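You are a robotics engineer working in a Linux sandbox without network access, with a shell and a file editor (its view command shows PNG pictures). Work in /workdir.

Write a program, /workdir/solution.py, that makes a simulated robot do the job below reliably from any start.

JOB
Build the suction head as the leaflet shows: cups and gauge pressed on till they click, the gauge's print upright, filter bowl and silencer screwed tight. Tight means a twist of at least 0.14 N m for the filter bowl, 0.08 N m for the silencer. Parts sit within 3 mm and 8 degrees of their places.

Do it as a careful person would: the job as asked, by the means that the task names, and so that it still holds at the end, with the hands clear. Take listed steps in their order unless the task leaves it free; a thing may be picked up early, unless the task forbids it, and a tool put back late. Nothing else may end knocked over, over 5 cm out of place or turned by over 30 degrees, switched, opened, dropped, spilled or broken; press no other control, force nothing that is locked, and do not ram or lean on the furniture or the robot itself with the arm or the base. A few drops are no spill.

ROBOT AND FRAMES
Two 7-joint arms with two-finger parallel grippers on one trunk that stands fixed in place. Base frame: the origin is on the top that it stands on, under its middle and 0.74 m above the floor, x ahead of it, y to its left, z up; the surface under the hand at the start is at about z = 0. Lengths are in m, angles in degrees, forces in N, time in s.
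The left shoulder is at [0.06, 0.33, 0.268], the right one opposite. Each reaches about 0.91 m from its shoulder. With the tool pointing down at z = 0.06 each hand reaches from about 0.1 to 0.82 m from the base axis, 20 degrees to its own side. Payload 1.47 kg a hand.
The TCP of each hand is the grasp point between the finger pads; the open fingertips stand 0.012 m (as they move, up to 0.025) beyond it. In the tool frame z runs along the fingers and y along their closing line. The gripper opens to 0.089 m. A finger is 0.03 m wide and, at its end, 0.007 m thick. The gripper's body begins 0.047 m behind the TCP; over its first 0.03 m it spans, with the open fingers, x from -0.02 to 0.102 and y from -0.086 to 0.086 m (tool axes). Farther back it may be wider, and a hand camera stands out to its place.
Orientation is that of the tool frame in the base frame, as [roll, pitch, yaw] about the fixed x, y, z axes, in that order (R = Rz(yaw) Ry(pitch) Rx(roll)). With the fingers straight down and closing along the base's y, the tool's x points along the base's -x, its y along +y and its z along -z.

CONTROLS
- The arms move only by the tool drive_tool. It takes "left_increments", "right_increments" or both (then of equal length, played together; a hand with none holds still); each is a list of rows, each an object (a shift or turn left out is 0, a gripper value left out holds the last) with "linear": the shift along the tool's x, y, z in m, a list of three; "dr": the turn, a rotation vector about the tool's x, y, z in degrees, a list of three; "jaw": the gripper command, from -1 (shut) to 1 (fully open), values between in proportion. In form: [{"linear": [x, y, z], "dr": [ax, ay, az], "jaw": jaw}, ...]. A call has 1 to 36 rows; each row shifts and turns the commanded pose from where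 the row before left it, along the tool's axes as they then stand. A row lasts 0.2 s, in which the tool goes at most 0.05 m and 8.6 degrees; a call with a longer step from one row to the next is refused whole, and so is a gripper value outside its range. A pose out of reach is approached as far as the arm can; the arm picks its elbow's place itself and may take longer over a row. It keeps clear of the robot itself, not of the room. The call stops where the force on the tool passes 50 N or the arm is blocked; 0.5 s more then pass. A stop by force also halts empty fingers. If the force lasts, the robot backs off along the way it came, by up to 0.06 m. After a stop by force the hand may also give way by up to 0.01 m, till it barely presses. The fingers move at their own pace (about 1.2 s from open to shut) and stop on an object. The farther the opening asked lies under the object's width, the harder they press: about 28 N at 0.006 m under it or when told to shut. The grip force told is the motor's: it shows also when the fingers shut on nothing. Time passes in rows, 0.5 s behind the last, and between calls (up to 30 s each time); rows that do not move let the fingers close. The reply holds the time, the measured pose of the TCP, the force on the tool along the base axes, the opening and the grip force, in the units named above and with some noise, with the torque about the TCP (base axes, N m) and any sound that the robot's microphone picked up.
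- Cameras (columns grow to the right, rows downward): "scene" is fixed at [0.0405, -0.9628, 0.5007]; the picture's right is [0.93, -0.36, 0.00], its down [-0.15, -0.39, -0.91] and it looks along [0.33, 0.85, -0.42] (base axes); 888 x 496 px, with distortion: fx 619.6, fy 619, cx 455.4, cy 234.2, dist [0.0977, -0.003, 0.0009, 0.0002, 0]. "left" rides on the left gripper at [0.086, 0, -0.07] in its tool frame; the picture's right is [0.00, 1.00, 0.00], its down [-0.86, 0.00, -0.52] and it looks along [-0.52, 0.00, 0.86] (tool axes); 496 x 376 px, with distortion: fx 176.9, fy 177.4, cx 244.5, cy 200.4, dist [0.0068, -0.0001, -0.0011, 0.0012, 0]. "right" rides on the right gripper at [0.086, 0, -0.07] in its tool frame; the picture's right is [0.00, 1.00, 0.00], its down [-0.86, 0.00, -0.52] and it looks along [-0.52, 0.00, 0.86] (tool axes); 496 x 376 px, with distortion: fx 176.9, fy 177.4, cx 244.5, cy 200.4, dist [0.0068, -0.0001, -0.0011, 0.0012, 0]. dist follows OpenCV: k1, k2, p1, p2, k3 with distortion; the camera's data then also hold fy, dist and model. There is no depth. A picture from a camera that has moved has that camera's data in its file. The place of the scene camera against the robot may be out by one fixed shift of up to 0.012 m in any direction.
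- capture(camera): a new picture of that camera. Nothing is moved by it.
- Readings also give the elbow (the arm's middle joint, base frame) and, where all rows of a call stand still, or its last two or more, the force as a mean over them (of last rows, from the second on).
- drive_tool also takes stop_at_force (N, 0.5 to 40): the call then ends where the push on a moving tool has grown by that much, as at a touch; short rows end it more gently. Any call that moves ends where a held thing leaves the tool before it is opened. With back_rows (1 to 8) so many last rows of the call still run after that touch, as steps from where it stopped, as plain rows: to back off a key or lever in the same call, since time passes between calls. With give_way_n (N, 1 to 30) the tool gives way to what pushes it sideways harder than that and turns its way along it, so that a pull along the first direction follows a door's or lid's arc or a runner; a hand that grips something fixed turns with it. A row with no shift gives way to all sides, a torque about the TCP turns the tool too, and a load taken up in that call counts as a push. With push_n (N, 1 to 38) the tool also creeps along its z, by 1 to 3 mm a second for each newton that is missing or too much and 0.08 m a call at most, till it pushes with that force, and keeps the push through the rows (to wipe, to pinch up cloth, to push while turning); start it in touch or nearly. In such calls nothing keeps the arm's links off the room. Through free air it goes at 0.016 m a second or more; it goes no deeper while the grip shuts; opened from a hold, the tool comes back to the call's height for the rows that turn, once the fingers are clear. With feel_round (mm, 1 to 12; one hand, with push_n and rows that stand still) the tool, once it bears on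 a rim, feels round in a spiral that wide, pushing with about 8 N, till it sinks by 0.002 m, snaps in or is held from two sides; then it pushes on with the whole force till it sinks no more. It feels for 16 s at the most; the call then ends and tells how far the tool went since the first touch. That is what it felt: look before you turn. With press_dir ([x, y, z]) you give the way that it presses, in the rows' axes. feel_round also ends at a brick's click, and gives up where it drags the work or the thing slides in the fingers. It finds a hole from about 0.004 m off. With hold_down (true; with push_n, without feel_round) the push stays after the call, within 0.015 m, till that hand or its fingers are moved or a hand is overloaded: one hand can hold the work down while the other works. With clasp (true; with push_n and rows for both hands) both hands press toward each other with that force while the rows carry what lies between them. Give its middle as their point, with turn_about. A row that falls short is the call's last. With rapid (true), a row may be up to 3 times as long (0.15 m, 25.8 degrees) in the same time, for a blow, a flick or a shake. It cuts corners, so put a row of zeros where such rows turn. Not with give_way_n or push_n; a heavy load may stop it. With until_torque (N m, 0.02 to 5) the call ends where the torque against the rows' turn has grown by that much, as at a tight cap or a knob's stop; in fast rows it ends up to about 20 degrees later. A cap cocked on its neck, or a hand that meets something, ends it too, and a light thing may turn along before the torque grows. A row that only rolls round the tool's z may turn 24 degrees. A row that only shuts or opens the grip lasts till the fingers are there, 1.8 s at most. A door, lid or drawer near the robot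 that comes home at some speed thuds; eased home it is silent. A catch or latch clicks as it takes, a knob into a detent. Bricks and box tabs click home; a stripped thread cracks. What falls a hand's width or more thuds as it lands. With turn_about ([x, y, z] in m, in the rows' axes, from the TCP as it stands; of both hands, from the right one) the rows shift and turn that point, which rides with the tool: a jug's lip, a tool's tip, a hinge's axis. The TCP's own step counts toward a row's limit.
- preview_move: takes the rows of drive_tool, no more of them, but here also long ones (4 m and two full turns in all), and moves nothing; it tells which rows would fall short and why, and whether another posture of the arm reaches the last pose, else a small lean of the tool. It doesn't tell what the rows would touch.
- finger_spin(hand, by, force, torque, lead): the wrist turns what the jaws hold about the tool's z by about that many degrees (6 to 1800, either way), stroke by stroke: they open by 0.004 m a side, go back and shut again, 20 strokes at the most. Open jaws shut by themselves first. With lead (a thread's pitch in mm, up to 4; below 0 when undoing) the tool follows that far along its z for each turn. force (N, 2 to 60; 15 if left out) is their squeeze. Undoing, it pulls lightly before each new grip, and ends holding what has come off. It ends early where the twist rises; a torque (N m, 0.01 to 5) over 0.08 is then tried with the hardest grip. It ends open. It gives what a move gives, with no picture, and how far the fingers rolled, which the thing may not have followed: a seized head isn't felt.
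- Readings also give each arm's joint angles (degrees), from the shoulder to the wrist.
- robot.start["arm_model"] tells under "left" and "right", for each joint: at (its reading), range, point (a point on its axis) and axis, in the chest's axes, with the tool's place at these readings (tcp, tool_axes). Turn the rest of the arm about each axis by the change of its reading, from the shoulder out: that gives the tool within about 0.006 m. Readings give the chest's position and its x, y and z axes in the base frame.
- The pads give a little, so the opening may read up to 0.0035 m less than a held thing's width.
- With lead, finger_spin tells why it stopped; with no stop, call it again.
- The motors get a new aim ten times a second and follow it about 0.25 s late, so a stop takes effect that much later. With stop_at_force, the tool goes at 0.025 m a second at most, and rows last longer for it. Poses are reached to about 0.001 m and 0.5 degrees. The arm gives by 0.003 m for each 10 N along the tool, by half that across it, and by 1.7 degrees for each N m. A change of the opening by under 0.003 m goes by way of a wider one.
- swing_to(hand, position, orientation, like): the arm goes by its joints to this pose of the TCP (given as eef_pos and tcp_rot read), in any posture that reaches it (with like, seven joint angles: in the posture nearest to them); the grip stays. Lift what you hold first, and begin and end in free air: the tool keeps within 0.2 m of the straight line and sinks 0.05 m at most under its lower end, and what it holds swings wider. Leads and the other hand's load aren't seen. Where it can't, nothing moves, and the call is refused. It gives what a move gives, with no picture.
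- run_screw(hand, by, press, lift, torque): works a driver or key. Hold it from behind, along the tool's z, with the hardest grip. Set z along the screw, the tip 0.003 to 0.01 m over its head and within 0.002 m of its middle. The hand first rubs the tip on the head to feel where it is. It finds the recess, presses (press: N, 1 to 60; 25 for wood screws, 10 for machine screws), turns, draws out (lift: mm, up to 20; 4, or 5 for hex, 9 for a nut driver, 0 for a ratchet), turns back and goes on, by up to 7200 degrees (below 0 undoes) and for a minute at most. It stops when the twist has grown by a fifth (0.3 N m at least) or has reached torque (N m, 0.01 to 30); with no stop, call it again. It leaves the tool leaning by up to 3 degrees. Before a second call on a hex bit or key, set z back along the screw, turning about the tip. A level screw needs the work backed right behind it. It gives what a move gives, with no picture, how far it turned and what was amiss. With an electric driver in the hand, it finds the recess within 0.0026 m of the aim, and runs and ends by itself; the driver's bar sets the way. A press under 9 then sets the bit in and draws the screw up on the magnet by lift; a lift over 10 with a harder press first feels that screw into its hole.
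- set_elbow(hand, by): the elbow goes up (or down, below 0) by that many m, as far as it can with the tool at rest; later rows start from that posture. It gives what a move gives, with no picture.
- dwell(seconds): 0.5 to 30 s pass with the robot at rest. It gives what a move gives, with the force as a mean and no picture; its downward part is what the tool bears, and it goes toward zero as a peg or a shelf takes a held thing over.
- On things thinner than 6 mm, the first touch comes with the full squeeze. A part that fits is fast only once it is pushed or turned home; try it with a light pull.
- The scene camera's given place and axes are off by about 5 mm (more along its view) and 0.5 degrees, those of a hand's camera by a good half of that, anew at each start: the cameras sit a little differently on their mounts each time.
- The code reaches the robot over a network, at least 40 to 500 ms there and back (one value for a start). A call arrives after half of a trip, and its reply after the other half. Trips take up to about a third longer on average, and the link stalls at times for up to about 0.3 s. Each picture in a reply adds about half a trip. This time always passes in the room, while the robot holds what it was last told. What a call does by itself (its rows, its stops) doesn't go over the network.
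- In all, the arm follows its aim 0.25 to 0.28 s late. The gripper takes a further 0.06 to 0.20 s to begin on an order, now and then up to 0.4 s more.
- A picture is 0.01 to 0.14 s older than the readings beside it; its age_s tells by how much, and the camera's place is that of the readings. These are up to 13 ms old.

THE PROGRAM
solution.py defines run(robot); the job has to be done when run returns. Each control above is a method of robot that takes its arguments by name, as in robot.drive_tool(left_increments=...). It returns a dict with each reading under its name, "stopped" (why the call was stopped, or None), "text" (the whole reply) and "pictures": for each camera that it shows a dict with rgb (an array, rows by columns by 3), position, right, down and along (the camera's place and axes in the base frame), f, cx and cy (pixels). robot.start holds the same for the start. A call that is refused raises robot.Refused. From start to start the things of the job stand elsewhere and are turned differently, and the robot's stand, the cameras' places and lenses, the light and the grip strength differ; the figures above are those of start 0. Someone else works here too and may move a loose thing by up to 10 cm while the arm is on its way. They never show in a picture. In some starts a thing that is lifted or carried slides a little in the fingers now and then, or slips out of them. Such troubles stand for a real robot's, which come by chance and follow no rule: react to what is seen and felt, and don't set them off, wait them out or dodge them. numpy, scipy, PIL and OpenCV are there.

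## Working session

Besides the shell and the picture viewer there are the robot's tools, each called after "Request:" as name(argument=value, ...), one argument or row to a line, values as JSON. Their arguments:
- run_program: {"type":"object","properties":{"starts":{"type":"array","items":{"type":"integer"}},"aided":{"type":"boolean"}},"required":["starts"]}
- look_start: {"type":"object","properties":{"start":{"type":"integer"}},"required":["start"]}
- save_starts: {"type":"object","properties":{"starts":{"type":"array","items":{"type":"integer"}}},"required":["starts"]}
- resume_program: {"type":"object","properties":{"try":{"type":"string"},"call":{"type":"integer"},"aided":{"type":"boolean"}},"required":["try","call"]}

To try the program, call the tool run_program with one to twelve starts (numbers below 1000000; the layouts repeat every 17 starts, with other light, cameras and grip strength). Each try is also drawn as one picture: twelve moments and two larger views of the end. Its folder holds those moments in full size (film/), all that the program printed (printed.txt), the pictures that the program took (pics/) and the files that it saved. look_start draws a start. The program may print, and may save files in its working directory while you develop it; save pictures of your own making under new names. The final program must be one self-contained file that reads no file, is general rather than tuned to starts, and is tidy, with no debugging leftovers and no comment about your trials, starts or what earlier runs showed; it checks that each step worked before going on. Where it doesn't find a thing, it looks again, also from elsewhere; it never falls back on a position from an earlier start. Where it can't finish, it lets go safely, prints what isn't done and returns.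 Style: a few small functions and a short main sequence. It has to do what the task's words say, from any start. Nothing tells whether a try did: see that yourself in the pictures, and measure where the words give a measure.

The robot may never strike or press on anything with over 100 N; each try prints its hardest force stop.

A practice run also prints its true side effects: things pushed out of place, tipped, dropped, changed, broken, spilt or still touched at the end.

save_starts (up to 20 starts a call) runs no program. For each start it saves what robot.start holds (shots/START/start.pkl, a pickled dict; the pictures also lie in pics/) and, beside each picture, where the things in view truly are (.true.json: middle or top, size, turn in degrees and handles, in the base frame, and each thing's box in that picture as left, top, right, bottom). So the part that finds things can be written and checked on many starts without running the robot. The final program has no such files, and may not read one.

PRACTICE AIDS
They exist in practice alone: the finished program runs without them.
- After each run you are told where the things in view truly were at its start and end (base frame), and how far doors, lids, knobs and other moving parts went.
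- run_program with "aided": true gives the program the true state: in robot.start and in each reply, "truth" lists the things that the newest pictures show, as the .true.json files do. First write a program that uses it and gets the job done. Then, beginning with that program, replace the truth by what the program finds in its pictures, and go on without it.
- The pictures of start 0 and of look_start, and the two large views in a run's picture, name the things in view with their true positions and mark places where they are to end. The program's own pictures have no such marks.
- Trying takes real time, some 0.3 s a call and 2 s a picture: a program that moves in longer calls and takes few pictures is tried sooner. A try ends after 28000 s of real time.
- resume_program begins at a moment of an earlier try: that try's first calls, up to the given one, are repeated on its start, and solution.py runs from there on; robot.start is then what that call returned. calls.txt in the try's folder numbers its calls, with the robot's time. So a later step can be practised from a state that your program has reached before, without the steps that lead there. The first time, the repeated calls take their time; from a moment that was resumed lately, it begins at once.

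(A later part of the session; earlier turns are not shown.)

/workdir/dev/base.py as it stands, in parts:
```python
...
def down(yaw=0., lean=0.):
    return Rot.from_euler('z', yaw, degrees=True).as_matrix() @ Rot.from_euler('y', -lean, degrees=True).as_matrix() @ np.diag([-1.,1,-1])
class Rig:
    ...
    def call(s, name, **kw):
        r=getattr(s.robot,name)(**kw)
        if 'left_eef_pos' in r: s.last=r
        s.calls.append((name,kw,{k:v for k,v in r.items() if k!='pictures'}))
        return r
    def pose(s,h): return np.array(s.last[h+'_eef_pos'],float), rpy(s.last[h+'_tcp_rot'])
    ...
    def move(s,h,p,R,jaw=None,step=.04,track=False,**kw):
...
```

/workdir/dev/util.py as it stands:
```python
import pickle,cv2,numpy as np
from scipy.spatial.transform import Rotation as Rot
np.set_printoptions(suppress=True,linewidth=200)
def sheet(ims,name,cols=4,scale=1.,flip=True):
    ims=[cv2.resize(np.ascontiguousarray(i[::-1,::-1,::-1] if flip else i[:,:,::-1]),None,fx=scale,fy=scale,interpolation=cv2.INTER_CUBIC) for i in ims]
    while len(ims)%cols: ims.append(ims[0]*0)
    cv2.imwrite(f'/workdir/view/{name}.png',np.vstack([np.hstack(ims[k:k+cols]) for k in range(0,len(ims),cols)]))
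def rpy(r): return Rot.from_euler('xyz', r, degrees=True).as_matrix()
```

View /workdir/view/a.png

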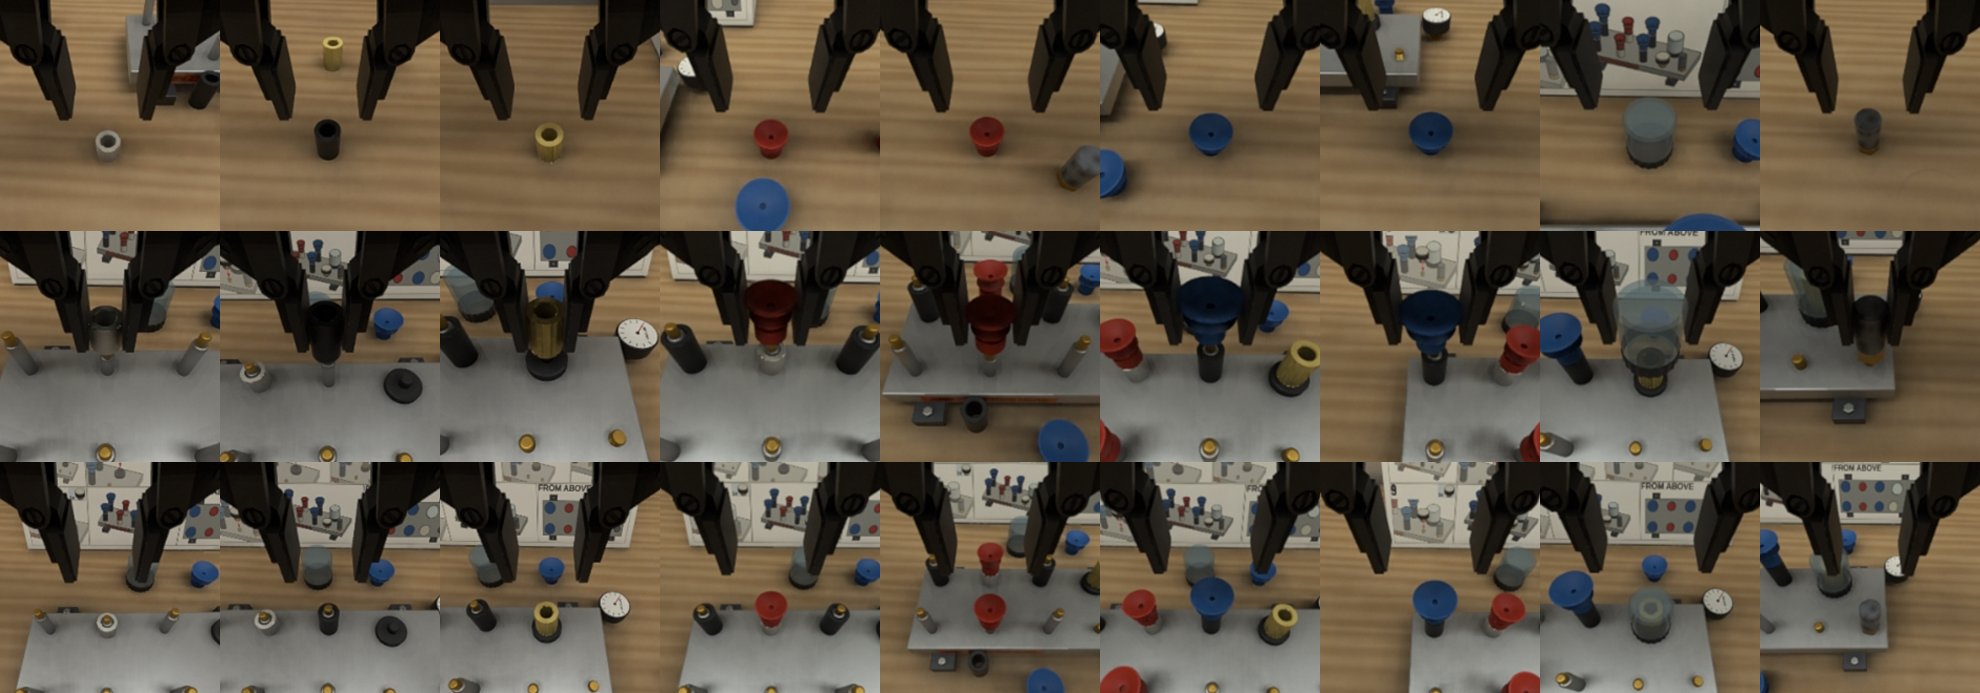

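View /workdir/view/b.png

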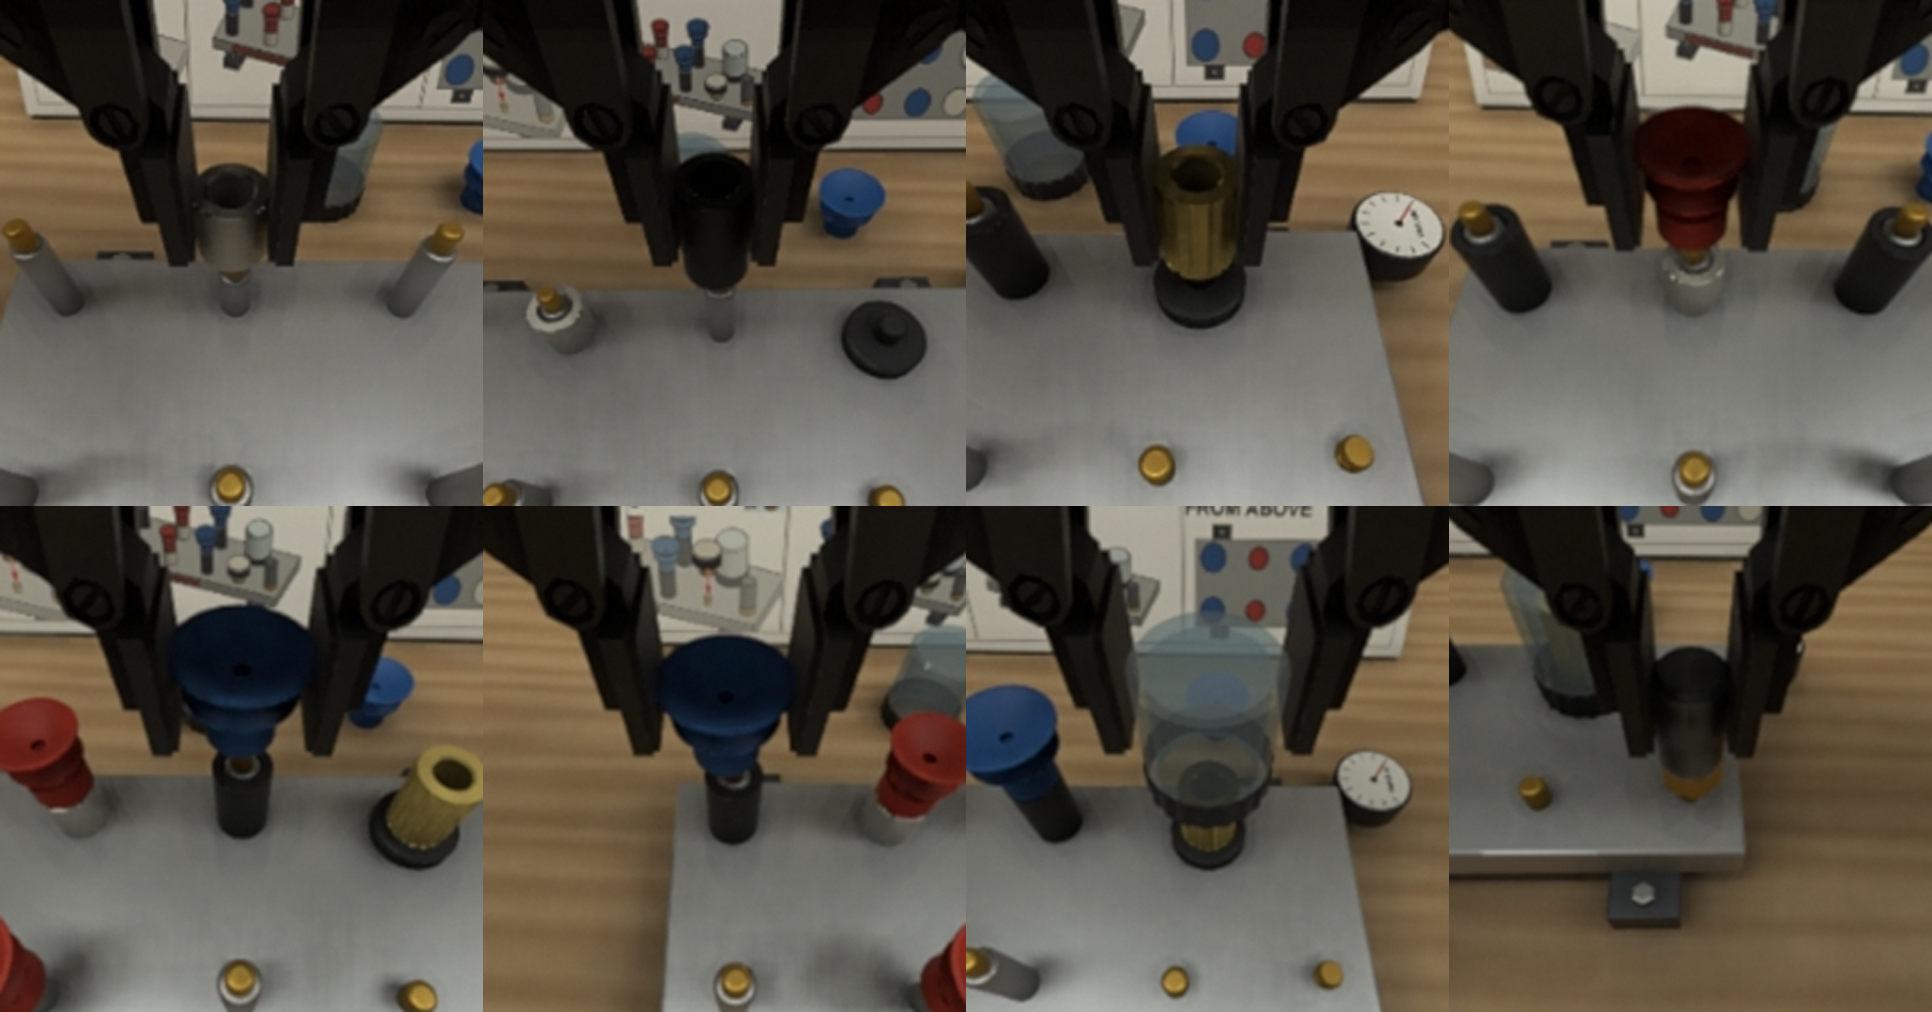

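```bash
cd /workdir; cat > dev/p1_camera.py <<'E'
def turn(vector):
    return Rotation.from_rotvec(vector).as_matrix()


def about_z(degrees):
    return turn([0, 0, np.radians(degrees)])


def unit(v):
    return v / np.linalg.norm(v, axis=-1, keepdims=True)


class View:
    """A hand camera's picture; `error` is the shift and turn of the camera on its mount."""

    def __init__(self, picture, error=np.zeros(6)):
        self.rgb = picture["rgb"].astype(np.float32)
        self.K = np.array([[picture["f"], 0, picture["cx"]], [0, picture["fy"], picture["cy"]], [0, 0, 1]])
        self.dist = np.array(picture["dist"], float)
        axes = np.column_stack([picture["right"], picture["down"], picture["along"]])
        self.given = np.array(picture["position"]), Rotation.from_matrix(axes).as_matrix()
        self.correct(error)

    def correct(self, error):
        self.eye = self.given[0] + self.given[1] @ error[:3]
        self.axes = self.given[1] @ turn(error[3:])

    def project(self, points):
        c = (points - self.eye) @ self.axes
        x, y = np.moveaxis(np.clip(c[..., :2] / np.maximum(c[..., 2:], 1e-4), -3, 3), -1, 0)
        k1, k2, p1, p2, k3 = self.dist
        r2 = x * x + y * y
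        radial = 1 + r2 * (k1 + r2 * (k2 + r2 * k3))
        bent = [x * radial + 2 * p1 * x * y + p2 * (r2 + 2 * x * x), y * radial + 2 * p2 * x * y + p1 * (r2 + 2 * y * y)]
        return np.stack(bent, -1) * self.K.diagonal()[:2] + self.K[:2, 2]

    def on_level(self, pixels, z):
        flat = cv2.undistortPoints(np.array(pixels, float).reshape(-1, 1, 2), self.K, self.dist)[:, 0]
        rays = np.column_stack([flat, np.ones(len(flat))]) @ self.axes.T
        return self.eye + rays * (z - self.eye[2]) / np.minimum(rays[:, 2:], -1e-3)


def sample(image, pixels, outside=0):
    pixels = pixels.astype(np.float32)
    return cv2.remap(image, pixels if pixels.ndim == 3 else pixels[None], None, cv2.INTER_LINEAR,
                     borderMode=cv2.BORDER_CONSTANT, borderValue=outside).reshape(pixels.shape[:-1] + image.shape[2:])
E
cat > dev/c1.py <<'E'
from util import *
import json
from scipy.spatial.transform import Rotation
exec(open('p1_camera.py').read())
import collections
S=collections.defaultdict(list)
ims=[]
for i in range(17):
    s=pickle.load(open(f'../shots/{i}/start.pkl','rb'))
    for h in ('left','right'):
        v=View(s['pictures'][h])
        L=np.log(cv2.GaussianBlur(v.rgb,(0,0),.6)+8)
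        F=np.dstack([L[...,0]-L[...,1],L[...,1]-L[...,2],L.mean(2)])
        ref=np.median(F[:200].reshape(-1,3),0)
        print(i,h,ref.round(2),np.percentile(F[:200].reshape(-1,3)-ref,[25,75],axis=0).round(2).tolist())
        F-=ref
        for t in json.load(open(f'../shots/{i}/pics/000_{h}.true.json'))['things']:
            if t['name']=='leaflet':continue
            c=np.array(t['centre']);c[2]=t['size'][2];r=t['size'][0]*.38
            u=v.project(c+r*np.c_[np.cos(np.arange(12)*np.pi/6),np.sin(np.arange(12)*np.pi/6),np.zeros(12)])
            if u.min()>3 and u[:,0].max()<490 and u[:,1].max()<225: S[t['name']].append(np.median(sample(F,u),0))
        if h=='left' and i in(0,3,4,5,6,7,12,16): ims.append(np.clip(np.dstack([128+F[...,0]*300,128+F[...,2]*60,128-F[...,1]*200]),0,255).astype(np.uint8))
for k,v in S.items(): print(k,len(v),np.percentile(v,[0,10,50,90,100],axis=0).T.round(2).tolist())
sheet(ims,'a',4)
E
cd dev; python3 c1.py
```

```text
0 left [0.18 0.3  4.86] [[-0.02, -0.02, -0.13], [0.01, 0.02, 0.07]]
0 right [0.17 0.3  4.8 ] [[-0.02, -0.05, -0.11], [0.01, 0.02, 0.08]]
1 left [0.2  0.36 4.91] [[-0.01, -0.02, -0.1], [0.01, 0.02, 0.06]]
1 right [0.2  0.34 4.97] [[-0.11, -0.15, -0.11], [0.01, 0.02, 0.07]]
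2 left [0.22 0.33 4.87] [[-0.01, -0.02, -0.07], [0.02, 0.02, 0.06]]
2 right [0.19 0.32 4.89] [[-0.02, -0.04, -0.09], [0.01, 0.02, 0.07]]
3 left [0.2  0.41 4.86] [[-0.01, -0.02, -0.08], [0.01, 0.02, 0.06]]
3 right [0.25 0.39 4.88] [[-0.01, -0.02, -0.1], [0.02, 0.02, 0.06]]
4 left [0.13 0.27 4.87] [[-0.02, -0.04, -0.13], [0.02, 0.02, 0.09]]
4 right [0.17 0.29 5.01] [[-0.1, -0.15, -0.1], [0.01, 0.02, 0.05]]
5 left [0.19 0.3  4.81] [[-0.02, -0.02, -0.08], [0.01, 0.02, 0.06]]
5 right [0.18 0.28 4.75] [[-0.08, -0.13, -0.11], [0.02, 0.02, 0.07]]
6 left [0.17 0.31 4.84] [[-0.04, -0.09, -0.08], [0.02, 0.02, 0.08]]
6 right [0.15 0.35 4.84] [[-0.12, -0.15, -0.09], [0.02, 0.02, 0.07]]
7 left [0.17 0.28 4.76] [[-0.01, -0.02, -0.07], [0.01, 0.01, 0.06]]
7 right [0.17 0.29 4.81] [[-0.14, -0.16, -0.11], [0.01, 0.02, 0.08]]
8 left [0.19 0.31 4.76] [[-0.02, -0.03, -0.07], [0.02, 0.02, 0.06]]
8 right [0.18 0.31 4.81] [[-0.12, -0.17, -0.08], [0.02, 0.02, 0.06]]
9 left [0.13 0.26 4.86] [[-0.02, -0.02, -0.06], [0.01, 0.01, 0.05]]
9 right [0.19 0.28 4.85] [[-0.03, -0.06, -0.09], [0.02, 0.02, 0.07]]
10 left [0.24 0.35 4.96] [[-0.01, -0.02, -0.07], [0.01, 0.01, 0.05]]
10 right [0.21 0.39 4.83] [[-0.02, -0.02, -0.07], [0.01, 0.02, 0.06]]
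11 left [0.21 0.35 4.95] [[-0.01, -0.02, -0.1], [0.01, 0.02, 0.06]]
11 right [0.22 0.33 4.89] [[-0.01, -0.02, -0.07], [0.01, 0.02, 0.05]]
12 left [0.2  0.33 4.73] [[-0.03, -0.05, -0.07], [0.02, 0.02, 0.07]]
12 right [0.18 0.3  4.82] [[-0.02, -0.04, -0.07], [0.02, 0.02, 0.07]]
13 left [0.15 0.3  4.91] [[-0.14, -0.21, -0.08], [0.02, 0.03, 0.09]]
13 right [0.15 0.28 4.81] [[-0.02, -0.05, -0.07], [0.02, 0.02, 0.06]]
14 left [0.29 0.4  4.81] [[-0.02, -0.02, -0.09], [0.02, 0.02, 0.07]]
14 right [0.24 0.4  4.73] [[-0.02, -0.03, -0.11], [0.02, 0.02, 0.07]]
15 left [0.2  0.28 4.76] [[-0.01, -0.02, -0.05], [0.01, 0.01, 0.05]]
15 right [0.2  0.29 4.78] [[-0.02, -0.04, -0.07], [0.01, 0.02, 0.06]]
16 left [0.15 0.27 4.91] [[-0.01, -0.02, -0.09], [0.01, 0.02, 0.06]]
16 right [0.15 0.24 4.92] [[-0.02, -0.02, -0.08], [0.01, 0.02, 0.06]]
long spacer sleeve 90 [[-0.17, -0.12, -0.07, -0.02, 0.01], [-0.26, -0.23, -0.15, -0.07, -0.02], [-1.27, -1.18, -0.87, -0.57, -0.33]]
filter element 25 [[-0.06, -0.05, -0.03, -0.0, 0.01], [0.13, 0.14, 0.17, 0.3, 0.36], [-0.45, -0.3, -0.01, 0.16, 0.22]]
large suction cup 90 [[-0.69, -0.63, -0.57, -0.46, -0.28], [-0.75, -0.73, -0.7, -0.63, -0.49], [-0.62, -0.52, -0.42, -0.34, -0.31]]
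filter bowl 17 [[-0.24, -0.22, -0.19, -0.15, -0.07], [-0.27, -0.26, -0.24, -0.16, -0.1], [-0.26, -0.23, -0.17, -0.08, 0.02]]
vacuum gauge 24 [[-0.2, -0.17, -0.16, -0.14, -0.11], [-0.3, -0.25, -0.23, -0.22, -0.21], [0.24, 0.32, 0.44, 0.51, 0.6]]
small suction cup 45 [[0.31, 0.47, 0.7, 0.78, 0.81], [-0.08, -0.07, -0.04, -0.01, 0.0], [-0.74, -0.61, -0.53, -0.43, -0.37]]
short spacer sleeve 37 [[-0.16, -0.15, -0.13, -0.1, -0.09], [-0.23, -0.22, -0.19, -0.16, -0.12], [-0.25, -0.09, 0.17, 0.35, 0.41]]
silencer 23 [[-0.15, -0.15, -0.12, -0.05, -0.04], [-0.28, -0.25, -0.21, -0.12, -0.09], [-0.37, -0.33, -0.26, -0.13, -0.1]]
```

View /workdir/view/a.png

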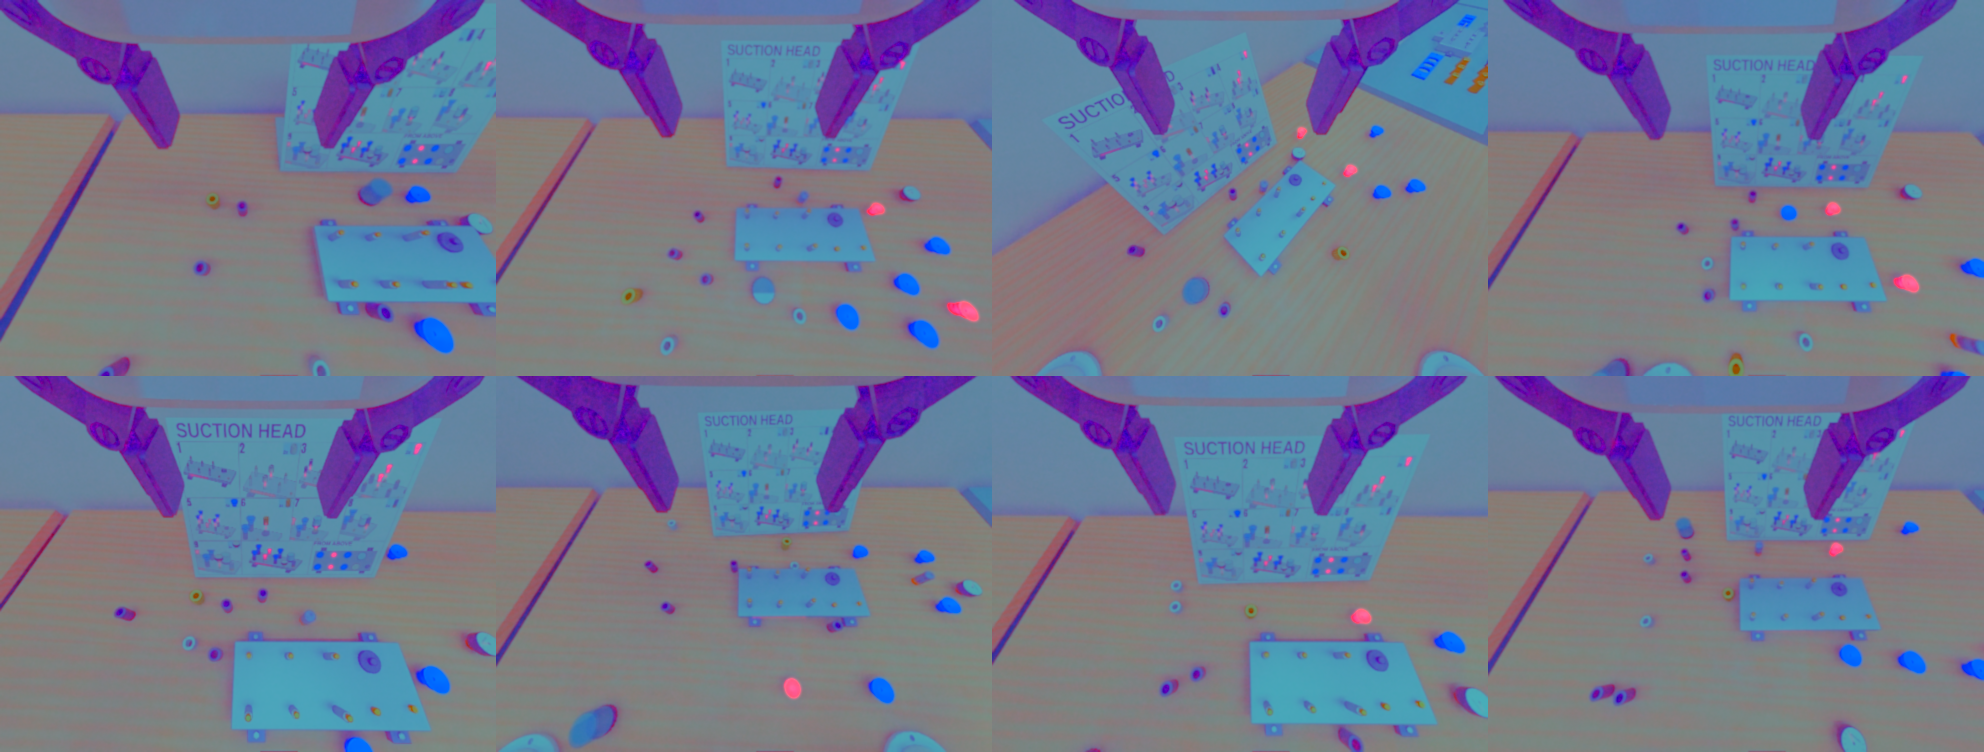

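```bash
cd /workdir; cat > dev/c2.py <<'E'
from util import *
import json,time
from scipy.spatial.transform import Rotation
exec(open('p1_camera.py').read())
def colours(rgb):
    L=np.log(cv2.GaussianBlur(rgb,(0,0),.6)+8)
    F=np.dstack([L[...,0]-L[...,1],L[...,1]-L[...,2],L.mean(2)])
    px=F[:225:2,::2].reshape(-1,3); px=px[px[:,2]>3.9]
    warm=px[:,0]+px[:,1]
    return F-np.median(px[abs(warm-np.percentile(warm,85))<.08],0),np.median(px[abs(warm-np.percentile(warm,85))<.08],0)
ramp=lambda x,a,b:np.clip((x-a)/(b-a),0,1)
def guess(views):
    st=.004;gx,gy=np.arange(0.0,.8,st),np.arange(-.7,.7,st)
    G=np.stack(np.meshgrid(gx,gy,[.0345],indexing='ij'),-1)[:,:,0]
    grey=0;dark=0;n=0
    for v in views:
        F=colours(v.rgb)[0];m=np.dstack([2*ramp(-F[...,0]-F[...,1],.12,.26)-1,ramp(-F[...,2],.3,.7),np.ones_like(F[...,0])]);m[228:]=0
        a=sample(m,v.project(G));grey=grey+a[...,0];dark=dark+a[...,1]
    k=np.arange(-45,46)*st;K=np.stack(np.meshgrid(k,k,indexing='ij'),-1);best=(-9,)
    for yaw in range(0,360,3):
        P=K@about_z(yaw)[:2,:2];out=np.maximum(abs(P[...,0])-.147,abs(P[...,1])-.057)
        ins=out<0;band=(out>.004)&(out<.024);boss=np.hypot(P[...,0]-.082,P[...,1]-.028)<.016
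        s=cv2.filter2D(grey,-1,ins/ins.sum()-band/band.sum(),borderType=0)+.5*cv2.filter2D(dark,-1,boss/boss.sum(),borderType=0)
        i,j=np.unravel_index(s.argmax(),s.shape);best=max(best,(s[i,j],gx[i],gy[j],yaw))
    return best
if __name__=='__main__':
  ims=[];out={}
  for i in range(17):
    s=pickle.load(open(f'../shots/{i}/start.pkl','rb'))
    vs=[View(s['pictures'][h]) for h in ('left','right')]
    t=time.time();sc,x,y,yaw=guess(vs);out[i]=(x,y,yaw)
    th={}
    for c in ('scene','left','right'):
        for t_ in json.load(open(f'../shots/{i}/pics/000_{c}.true.json'))['things']: th[tuple(t_['centre'])]=t_
    P=np.array([(np.array(c)-[x,y,0])@about_z(yaw) for c,t_ in th.items() if t_['name']!='leaflet'])
    print(i,round(sc,2),round(x,3),round(y,3),yaw,round(time.time()-t,2),P.min(0)[:2].round(2),P.max(0)[:2].round(2),[((np.array(c)-[x,y,0])@about_z(yaw)).round(3) for c,t_ in th.items() if t_['name']=='leaflet'],[round(guess([v])[0],2) for v in vs])
    G=np.stack(np.meshgrid(np.arange(-.6,.6,.0025),np.arange(.55,-.3,-.0025),[0.]),-1)[:,:,0]@about_z(yaw).T+[x,y,0]
    ims.append(sample(vs[0].rgb,vs[0].project(G)).astype(np.uint8))
  pickle.dump(out,open('plates0.pkl','wb'))
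  sheet(ims[:16],'a',4,1,False)
  L=pickle.load(open('../runs/005_start0/log.pkl','rb'))
  print([colours(r['pictures'][h]['rgb'].astype(np.float32))[1].round(2).tolist() for t,h,r,_ in L[::2]])
E
cd dev; python3 c2.py
```

```text
0 4.03 0.368 -0.068 270 0.73 [-0.45 -0.18] [0.45 0.13] [] [np.float32(1.93), np.float32(2.12)]
1 4.31 0.364 0.028 270 0.67 [-0.44 -0.2 ] [0.47 0.16] [] [np.float32(2.29), np.float32(2.16)]
2 4.14 0.372 -0.272 270 0.69 [-0.32 -0.22] [0.48 0.14] [array([-0.049,  0.292,  0.133])] [np.float32(2.09), np.float32(2.14)]
3 4.44 0.368 0.028 270 0.68 [-0.35 -0.19] [0.3  0.14] [] [np.float32(2.29), np.float32(2.27)]
4 3.53 0.384 -0.072 315 0.67 [-0.42 -0.21] [0.43 0.17] [] [np.float32(2.04), np.float32(1.63)]
5 4.3 0.272 0.08 270 0.69 [-0.34 -0.2 ] [0.37 0.17] [] [np.float32(2.29), np.float32(2.09)]
6 4.15 0.272 -0.064 270 0.7 [-0.37 -0.23] [0.45 0.25] [] [np.float32(2.07), np.float32(2.11)]
7 4.25 0.372 -0.172 270 0.67 [-0.39 -0.23] [0.42 0.22] [] [np.float32(2.16), np.float32(2.11)]
8 4.26 0.316 -0.016 270 0.69 [-0.38 -0.28] [0.35 0.24] [] [np.float32(2.17), np.float32(2.16)]
9 4.25 0.368 0.124 270 0.67 [-0.29 -0.26] [0.42 0.24] [] [np.float32(2.31), np.float32(1.98)]
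10 4.11 0.372 -0.068 270 0.68 [-0.35 -0.26] [0.48 0.14] [] [np.float32(2.08), np.float32(2.08)]
11 4.46 0.368 -0.072 270 0.71 [-0.48 -0.21] [0.4 0.2] [] [np.float32(2.21), np.float32(2.24)]
12 4.17 0.372 -0.068 270 0.65 [-0.4  -0.21] [0.37 0.17] [array([-0.06 ,  0.284,  0.133])] [np.float32(2.17), np.float32(2.04)]
13 3.92 0.32 0.084 270 0.72 [-0.44 -0.27] [0.46 0.15] [array([0.013, 0.246, 0.133])] [np.float32(1.8), np.float32(2.17)]
14 4.37 0.368 0.028 270 0.7 [-0.32 -0.17] [0.38 0.13] [array([0.012, 0.295, 0.133])] [np.float32(2.24), np.float32(2.17)]
15 4.4 0.368 0.032 270 0.76 [-0.41 -0.2 ] [0.45 0.25] [] [np.float32(2.28), np.float32(2.14)]
16 4.59 0.368 0.032 270 0.77 [-0.4  -0.22] [0.39 0.22] [] [np.float32(2.31), np.float32(2.28)]
[[0.1899999976158142, 0.3100000023841858, 4.800000190734863], [0.1899999976158142, 0.3100000023841858, 4.730000019073486], [0.1899999976158142, 0.30000001192092896, 4.769999980926514], [0.1899999976158142, 0.3100000023841858, 4.760000228881836], [0.1899999976158142, 0.3100000023841858, 4.679999828338623], [0.1899999976158142, 0.3100000023841858, 4.75], [0.20000000298023224, 0.3199999928474426, 4.650000095367432], [0.1899999976158142, 0.3100000023841858, 4.730000019073486], [0.18000000715255737, 0.3199999928474426, 4.75], [0.18000000715255737, 0.3100000023841858, 4.699999809265137], [0.18000000715255737, 0.3100000023841858, 4.71999979019165], [0.18000000715255737, 0.3100000023841858, 4.710000038146973], [0.18000000715255737, 0.3100000023841858, 4.690000057220459], [0.18000000715255737, 0.3199999928474426, 4.739999771118164], [0.17000000178813934, 0.3100000023841858, 4.699999809265137], [0.17000000178813934, 0.3100000023841858, 4.71999979019165], [0.17000000178813934, 0.3100000023841858, 4.769999980926514]]
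```

View /workdir/view/a.png

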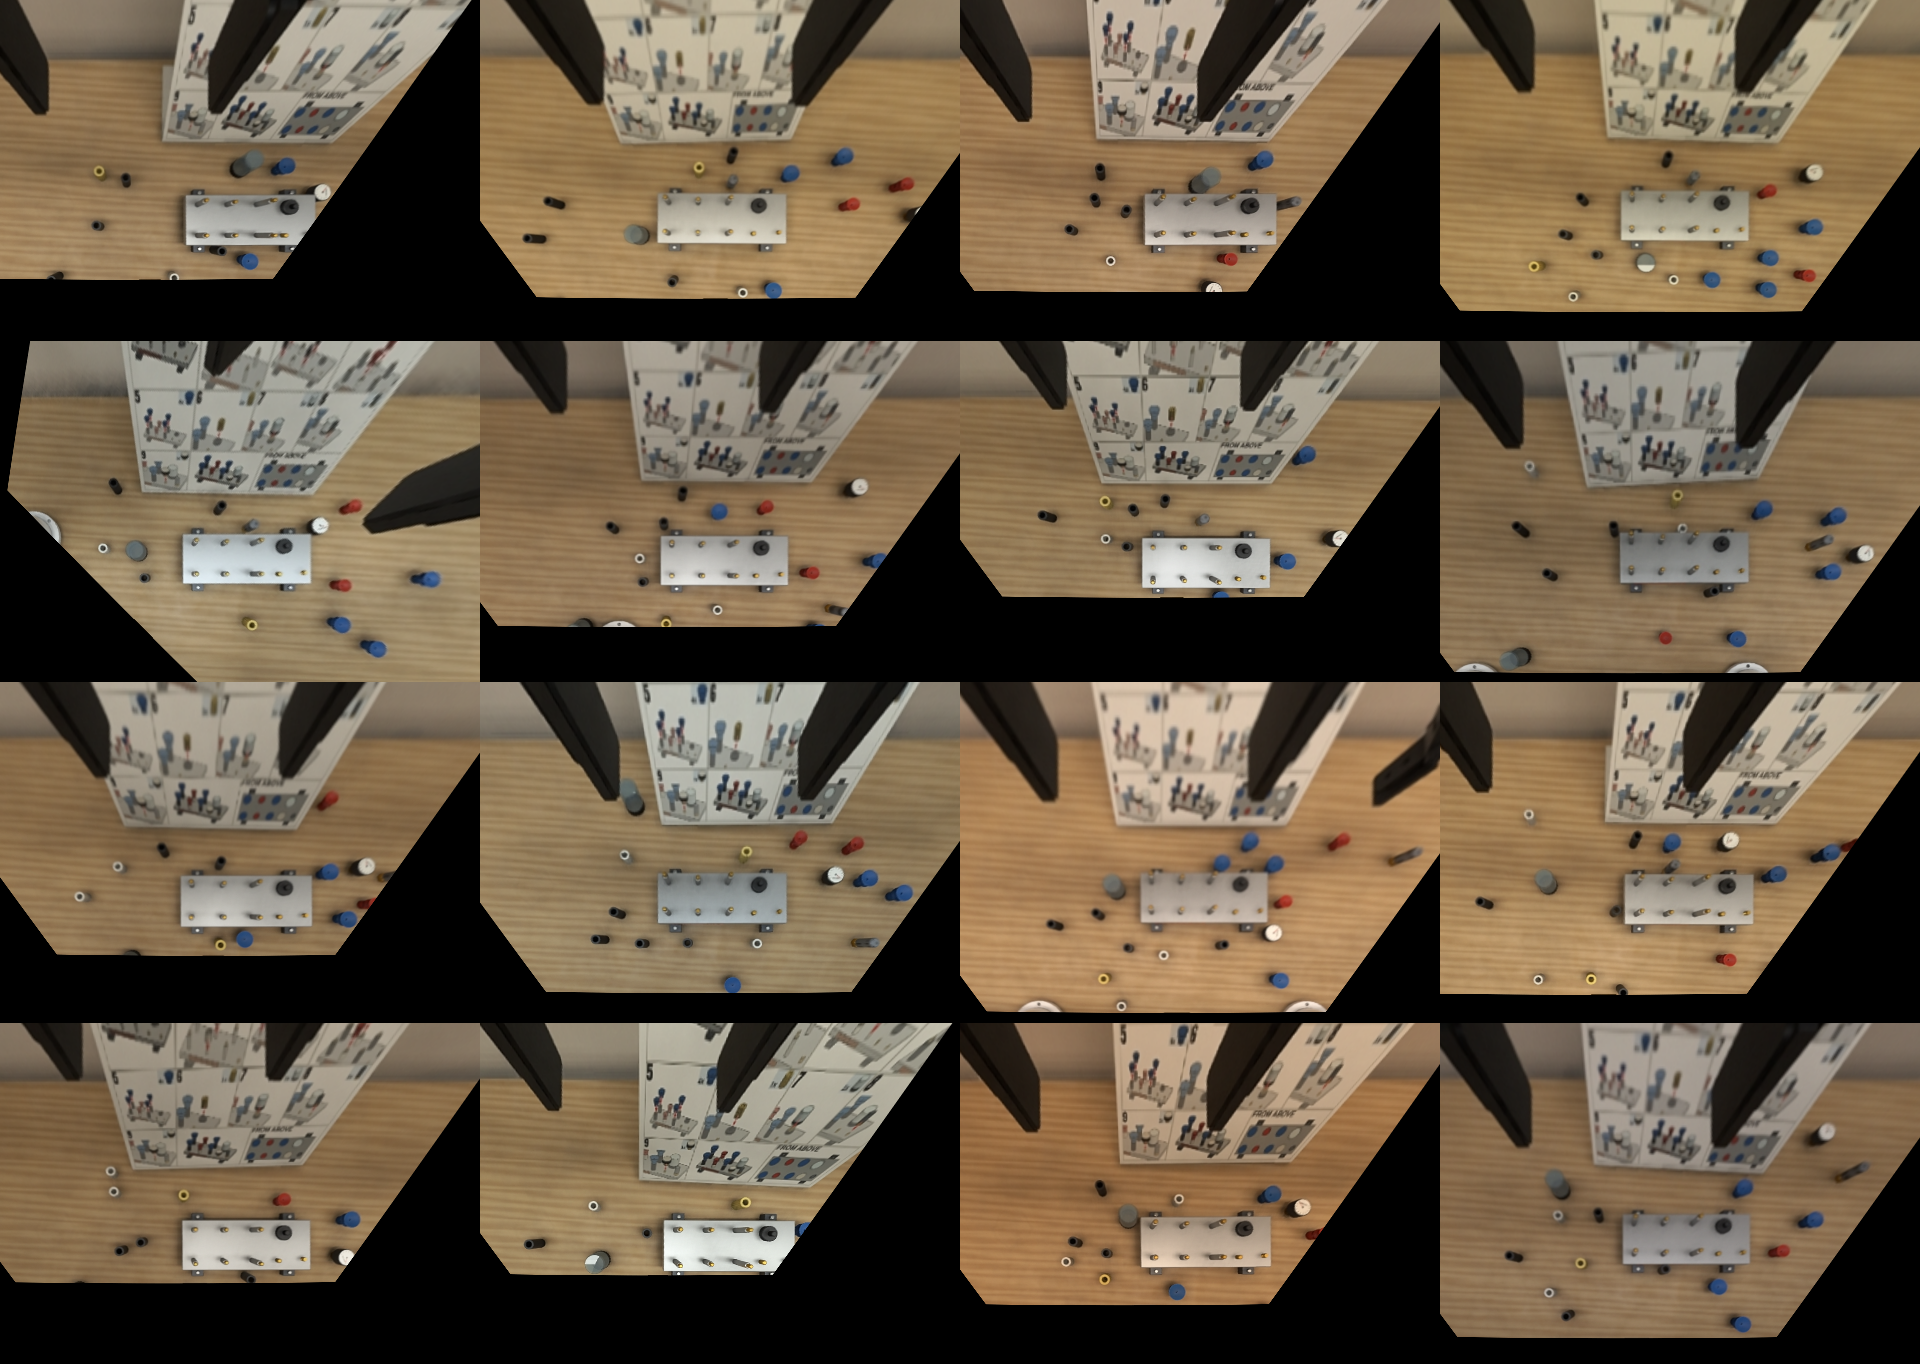

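```bash
cd /workdir; python3 -c "
import pickle
C=pickle.load(open('runs/005_start0/calls.pkl','rb'))
for i,(n,kw,r) in enumerate(C):
    if 'heard' in r['text']: print(i,n,r.get('heard'),[k for k in r if not k.startswith(('left_','right_'))])
print([r['text'] for n,kw,r in C if n=='finger_spin'][2])
"
cat > dev/ex4.py <<'E'
SH={'left':np.array([.06,.33,0]),'right':np.array([.06,-.33,0])}
def az(h,p): d=np.array(p)-SH[h]; return np.degrees(np.arctan2(d[1],d[0]))
def longrows(poses):
    return [{'linear':(R0.T@(p-p0)).tolist(),'dr':np.degrees(Rot.from_matrix(R0.T@R).as_rotvec()).tolist()} for (p0,R0),(p,R) in zip(poses,poses[1:])]
def run(robot):
    g=Rig(robot)
    g.move('left',[.35,.45,.3],down(90)); g.move('left',[.35,.45,.3],down(180))
    g.move('right',[.35,-.45,.3],down(-90)); g.move('right',[.35,-.45,.3],down(-180))
    print(g.last['text'])
    def test(h,p,tw,lean):
        p=np.array(p);a=az(h,p);R=down(a+tw,lean);rad=np.array([np.cos(np.radians(a)),np.sin(np.radians(a)),0])
        r=np.linalg.norm((p-SH[h])[:2])
        way=[g.pose(h),(SH[h]+max(r,.28)*rad+[0,0,.18],down(a+tw)),(p+[0,0,.06]-R[:,2]*.04,R),(p-R[:,2]*.04,R),(p,R)]
        t=g.call('preview_move',**{h+'_increments':longrows(way)})['text']
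        return 'ok' if 'every row' in t else t.split('short: ')[1].replace("the arm would meet the robot's body",'body').replace('(1 is at the shoulder)','').replace('no clear posture reaches the last pose from here','none')
    for h,s in (('right',1),('left',-1)):
        for a in (-60,0,100) if h=='right' else (-60,100):
            for r in (.1,.13,.16,.2):
                p=SH[h]+[r*np.cos(np.radians(a)),s*r*np.sin(np.radians(a)),.035]
                for tw,lean in ((180,0),(90,0),(270,0),(180,15),(180,30),(180,45)):
                    t=test(h,p,tw,lean); print(h,a,r,tw,lean,t)
                    if t=='ok' and lean: break
    for p in ([.053,-.085,.035],[.085,-.03,.035],[.11,0,.035]):
        for h in SH:
            for tw,lean in ((45,0),(90,0),(135,0),(180,0),(225,0),(270,0),(315,0)): print(h,p,tw,lean,test(h,p,tw,lean))
E
cat dev/base.py dev/ex4.py > solution.py
```

```text
99 drive_tool snap ['stopped', 'text', 'clock', "right joints allow a turn about the tool's z of", 'chest position', 'chest axes', 'heard', 'stopped in row 4 (right hand)', 'truth']
117 drive_tool snap ['stopped', 'text', 'clock', "right joints allow a turn about the tool's z of", 'chest position', 'chest axes', 'heard', 'stopped in row 4 (right hand)', 'truth']
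137 drive_tool snap ['stopped', 'text', 'clock', "right joints allow a turn about the tool's z of", 'chest position', 'chest axes', 'heard', 'stopped in row 4 (right hand)', 'truth']
clock: 357.6
left_eef_pos: [0.3003, 0.3503, 0.2503]
left_tcp_rot: [179.9, 0.0, 179.6]
left_contact_force: [0.2, -1.3, -0.2]
left_mean force: [-0.15, -0.22, 0.02]
left_ft_torque: [-0.01, 0.02, 0.01]
left_width: 0.0377
left_grip_force: 0.0
left_joint angles: [25.4, -53.3, -22.1, 151.4, -17.9, 80.4, -165.6]
left_elbow: [-0.1173, 0.4347, 0.4827]
right_eef_pos: [0.3977, -0.1518, 0.0897]
right_tcp_rot: [179.1, 0.5, 44.1]
right_contact_force: [-0.3, -0.2, 0.0]
right_mean force: [0.17, 0.05, -0.01]
right_ft_torque: [-0.03, -0.04, 0.0]
right_width: 0.0647
right_grip_force: 0.1
right_joint angles: [28.6, -2.7, -0.4, 145.6, -1.7, 37.3, -14.5]
right_elbow: [0.0955, -0.3163, 0.5625]
chest position: [0.0002, -0.0001, 0.2681]
chest axes: [[1.0, 0.0, 0.0], [0.0, 1.0, 0.0], [0.0, 0.0, 1.0]]
fingers rolled: 174.0
strokes: 4
stopped: the twist at the wrist rose to the torque asked for
```

Request:
run_program(
  starts=[0],
  aided=true,
)

```text
start 0: the program ran to its end; ended at 40 s after 137 calls; force stops 0; side effects: none; picture: runs/006_start0/film.png
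truly, at the start (base frame, m): long spacer sleeve middle [0.234, 0.383, 0.019], turned 68.0 degrees; long spacer sleeve middle [0.466, 0.215, 0.019], turned -138.0 degrees; short spacer sleeve middle [0.184, 0.297, 0.012], turned 101.0 degrees; short spacer sleeve middle [0.235, 0.101, 0.012], turned 17.0 degrees; long spacer sleeve middle [0.358, 0.281, 0.019], turned -35.0 degrees; long spacer sleeve middle [0.299, -0.002, 0.019], turned 129.0 degrees; filter element middle [0.483, 0.276, 0.017], turned 138.0 degrees; large suction cup middle [0.287, -0.316, 0.015], turned -86.0 degrees; large suction cup middle [0.496, -0.157, 0.015], turned -52.0 degrees; large suction cup middle [0.274, -0.071, 0.015], turned -24.0 degrees; large suction cup middle [0.249, -0.232, 0.015], turned -40.0 degrees; small suction cup middle [0.345, -0.322, 0.015], turned 99.0 degrees; small suction cup middle [0.35, -0.439, 0.015], turned 74.0 degrees; filter bowl middle [0.5, -0.065, 0.026], turned -110.0 degrees; silencer middle [0.318, -0.513, 0.023], turned -50.0 degrees; vacuum gauge middle [0.434, -0.238, 0.015], turned -1.0 degrees
truly, at the end (base frame, m): long spacer sleeve middle [0.234, 0.383, 0.019], turned 68.0 degrees; long spacer sleeve middle [0.466, 0.215, 0.019], turned -138.0 degrees; short spacer sleeve middle [0.184, 0.297, 0.012], turned 101.0 degrees; short spacer sleeve middle [0.235, 0.101, 0.012], turned 17.0 degrees; long spacer sleeve middle [0.358, 0.281, 0.019], turned -35.0 degrees; long spacer sleeve middle [0.299, -0.002, 0.019], turned 129.0 degrees; filter element middle [0.483, 0.276, 0.017], turned 138.0 degrees; large suction cup middle [0.287, -0.316, 0.015], turned -86.0 degrees; large suction cup middle [0.496, -0.157, 0.015], turned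 -52.0 degrees; large suction cup middle [0.274, -0.071, 0.015], turned -24.0 degrees; large suction cup middle [0.249, -0.232, 0.015], turned -40.0 degrees; small suction cup middle [0.345, -0.322, 0.015], turned 99.0 degrees; small suction cup middle [0.35, -0.439, 0.015], turned 74.0 degrees; filter bowl middle [0.5, -0.065, 0.026], turned -110.0 degrees; silencer middle [0.318, -0.513, 0.023], turned -50.0 degrees; vacuum gauge middle [0.434, -0.238, 0.015], turned -1.0 degrees
t [0.053, -0.085, 0.035] 225 0 row 1, 2, 3, 4 (row 1: body; short by 0.012 m and 3.0 degrees; none; it does with the tool turned by [10.0, 11.0, 0.0] degrees about the base axes)
right [0.053, -0.085, 0.035] 270 0 row 1, 2, 3, 4 (row 1: body; short by 0.125 m and 43.0 degrees; none)
right [0.053, -0.085, 0.035] 315 0 row 2, 3, 4 (row 2: body; short by 0.05 m and 0.0 degrees; none)
left [0.085, -0.03, 0.035] 45 0 row 4 (row 4: body; short by 0.013 m and 0.0 degrees; none; it does with the tool turned by [-11.0, 10.0, 0.0] degrees about the base axes)
left [0.085, -0.03, 0.035] 90 0 ok
left [0.085, -0.03, 0.035] 135 0 row 4 (row 4: body; short by 0.031 m and 0.0 degrees; none)
left [0.085, -0.03, 0.035] 180 0 row 4 (row 4: body; short by 0.028 m and 0.0 degrees; none)
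left [0.085, -0.03, 0.035] 225 0 ok
left [0.085, -0.03, 0.035] 270 0 ok
left [0.085, -0.03, 0.035] 315 0 row 4 (row 4: body; short by 0.028 m and 0.0 degrees; none)
right [0.085, -0.03, 0.035] 45 0 ok
right [0.085, -0.03, 0.035] 90 0 ok
right [0.085, -0.03, 0.035] 135 0 row 4 (row 4: body; short by 0.025 m and 0.0 degrees; none)
right [0.085, -0.03, 0.035] 180 0 row 3, 4 (row 3: body; short by 0.018 m and 0.0 degrees; none)
right [0.085, -0.03, 0.035] 225 0 ok
right [0.085, -0.03, 0.035] 270 0 row 2, 3, 4 (row 2: body; short by 0.03 m and 0.0 degrees; none; it does with the tool turned by [11.0, 10.0, 0.0] degrees about the base axes)
right [0.085, -0.03, 0.035] 315 0 row 4 (row 4: body; short by 0.024 m and 0.0 degrees; none)
left [0.11, 0, 0.035] 45 0 ok
left [0.11, 0, 0.035] 90 0 row 3, 4 (row 3: body; short by 0.006 m and 0.0 degrees; none; it does with the tool turned by [-12.0, 9.0, 0.0] degrees about the base axes)
left [0.11, 0, 0.035] 135 0 ok
left [0.11, 0, 0.035] 180 0 row 4 (row 4: body; short by 0.018 m and 0.0 degrees; none; it does with the tool turned by [-2.0, 15.0, 0.0] degrees about the base axes)
left [0.11, 0, 0.035] 225 0 ok
left [0.11, 0, 0.035] 270 0 ok
left [0.11, 0, 0.035] 315 0 ok
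right [0.11, 0, 0.035] 45 0 ok
right [0.11, 0, 0.035] 90 0 ok
right [0.11, 0, 0.035] 135 0 ok
right [0.11, 0, 0.035] 180 0 row 4 (row 4: body; short by 0.018 m and 0.0 degrees; none; it does with the tool turned by [4.0, 30.0, 0.0] degrees about the base axes)
right [0.11, 0, 0.035] 225 0 ok
right [0.11, 0, 0.035] 270 0 row 3, 4 (row 3: body; short by 0.016 m and 0.0 degrees; none; it does with the tool turned by [-9.0, 12.0, 0.0] degrees about the base axes)
right [0.11, 0, 0.035] 315 0 ok
```

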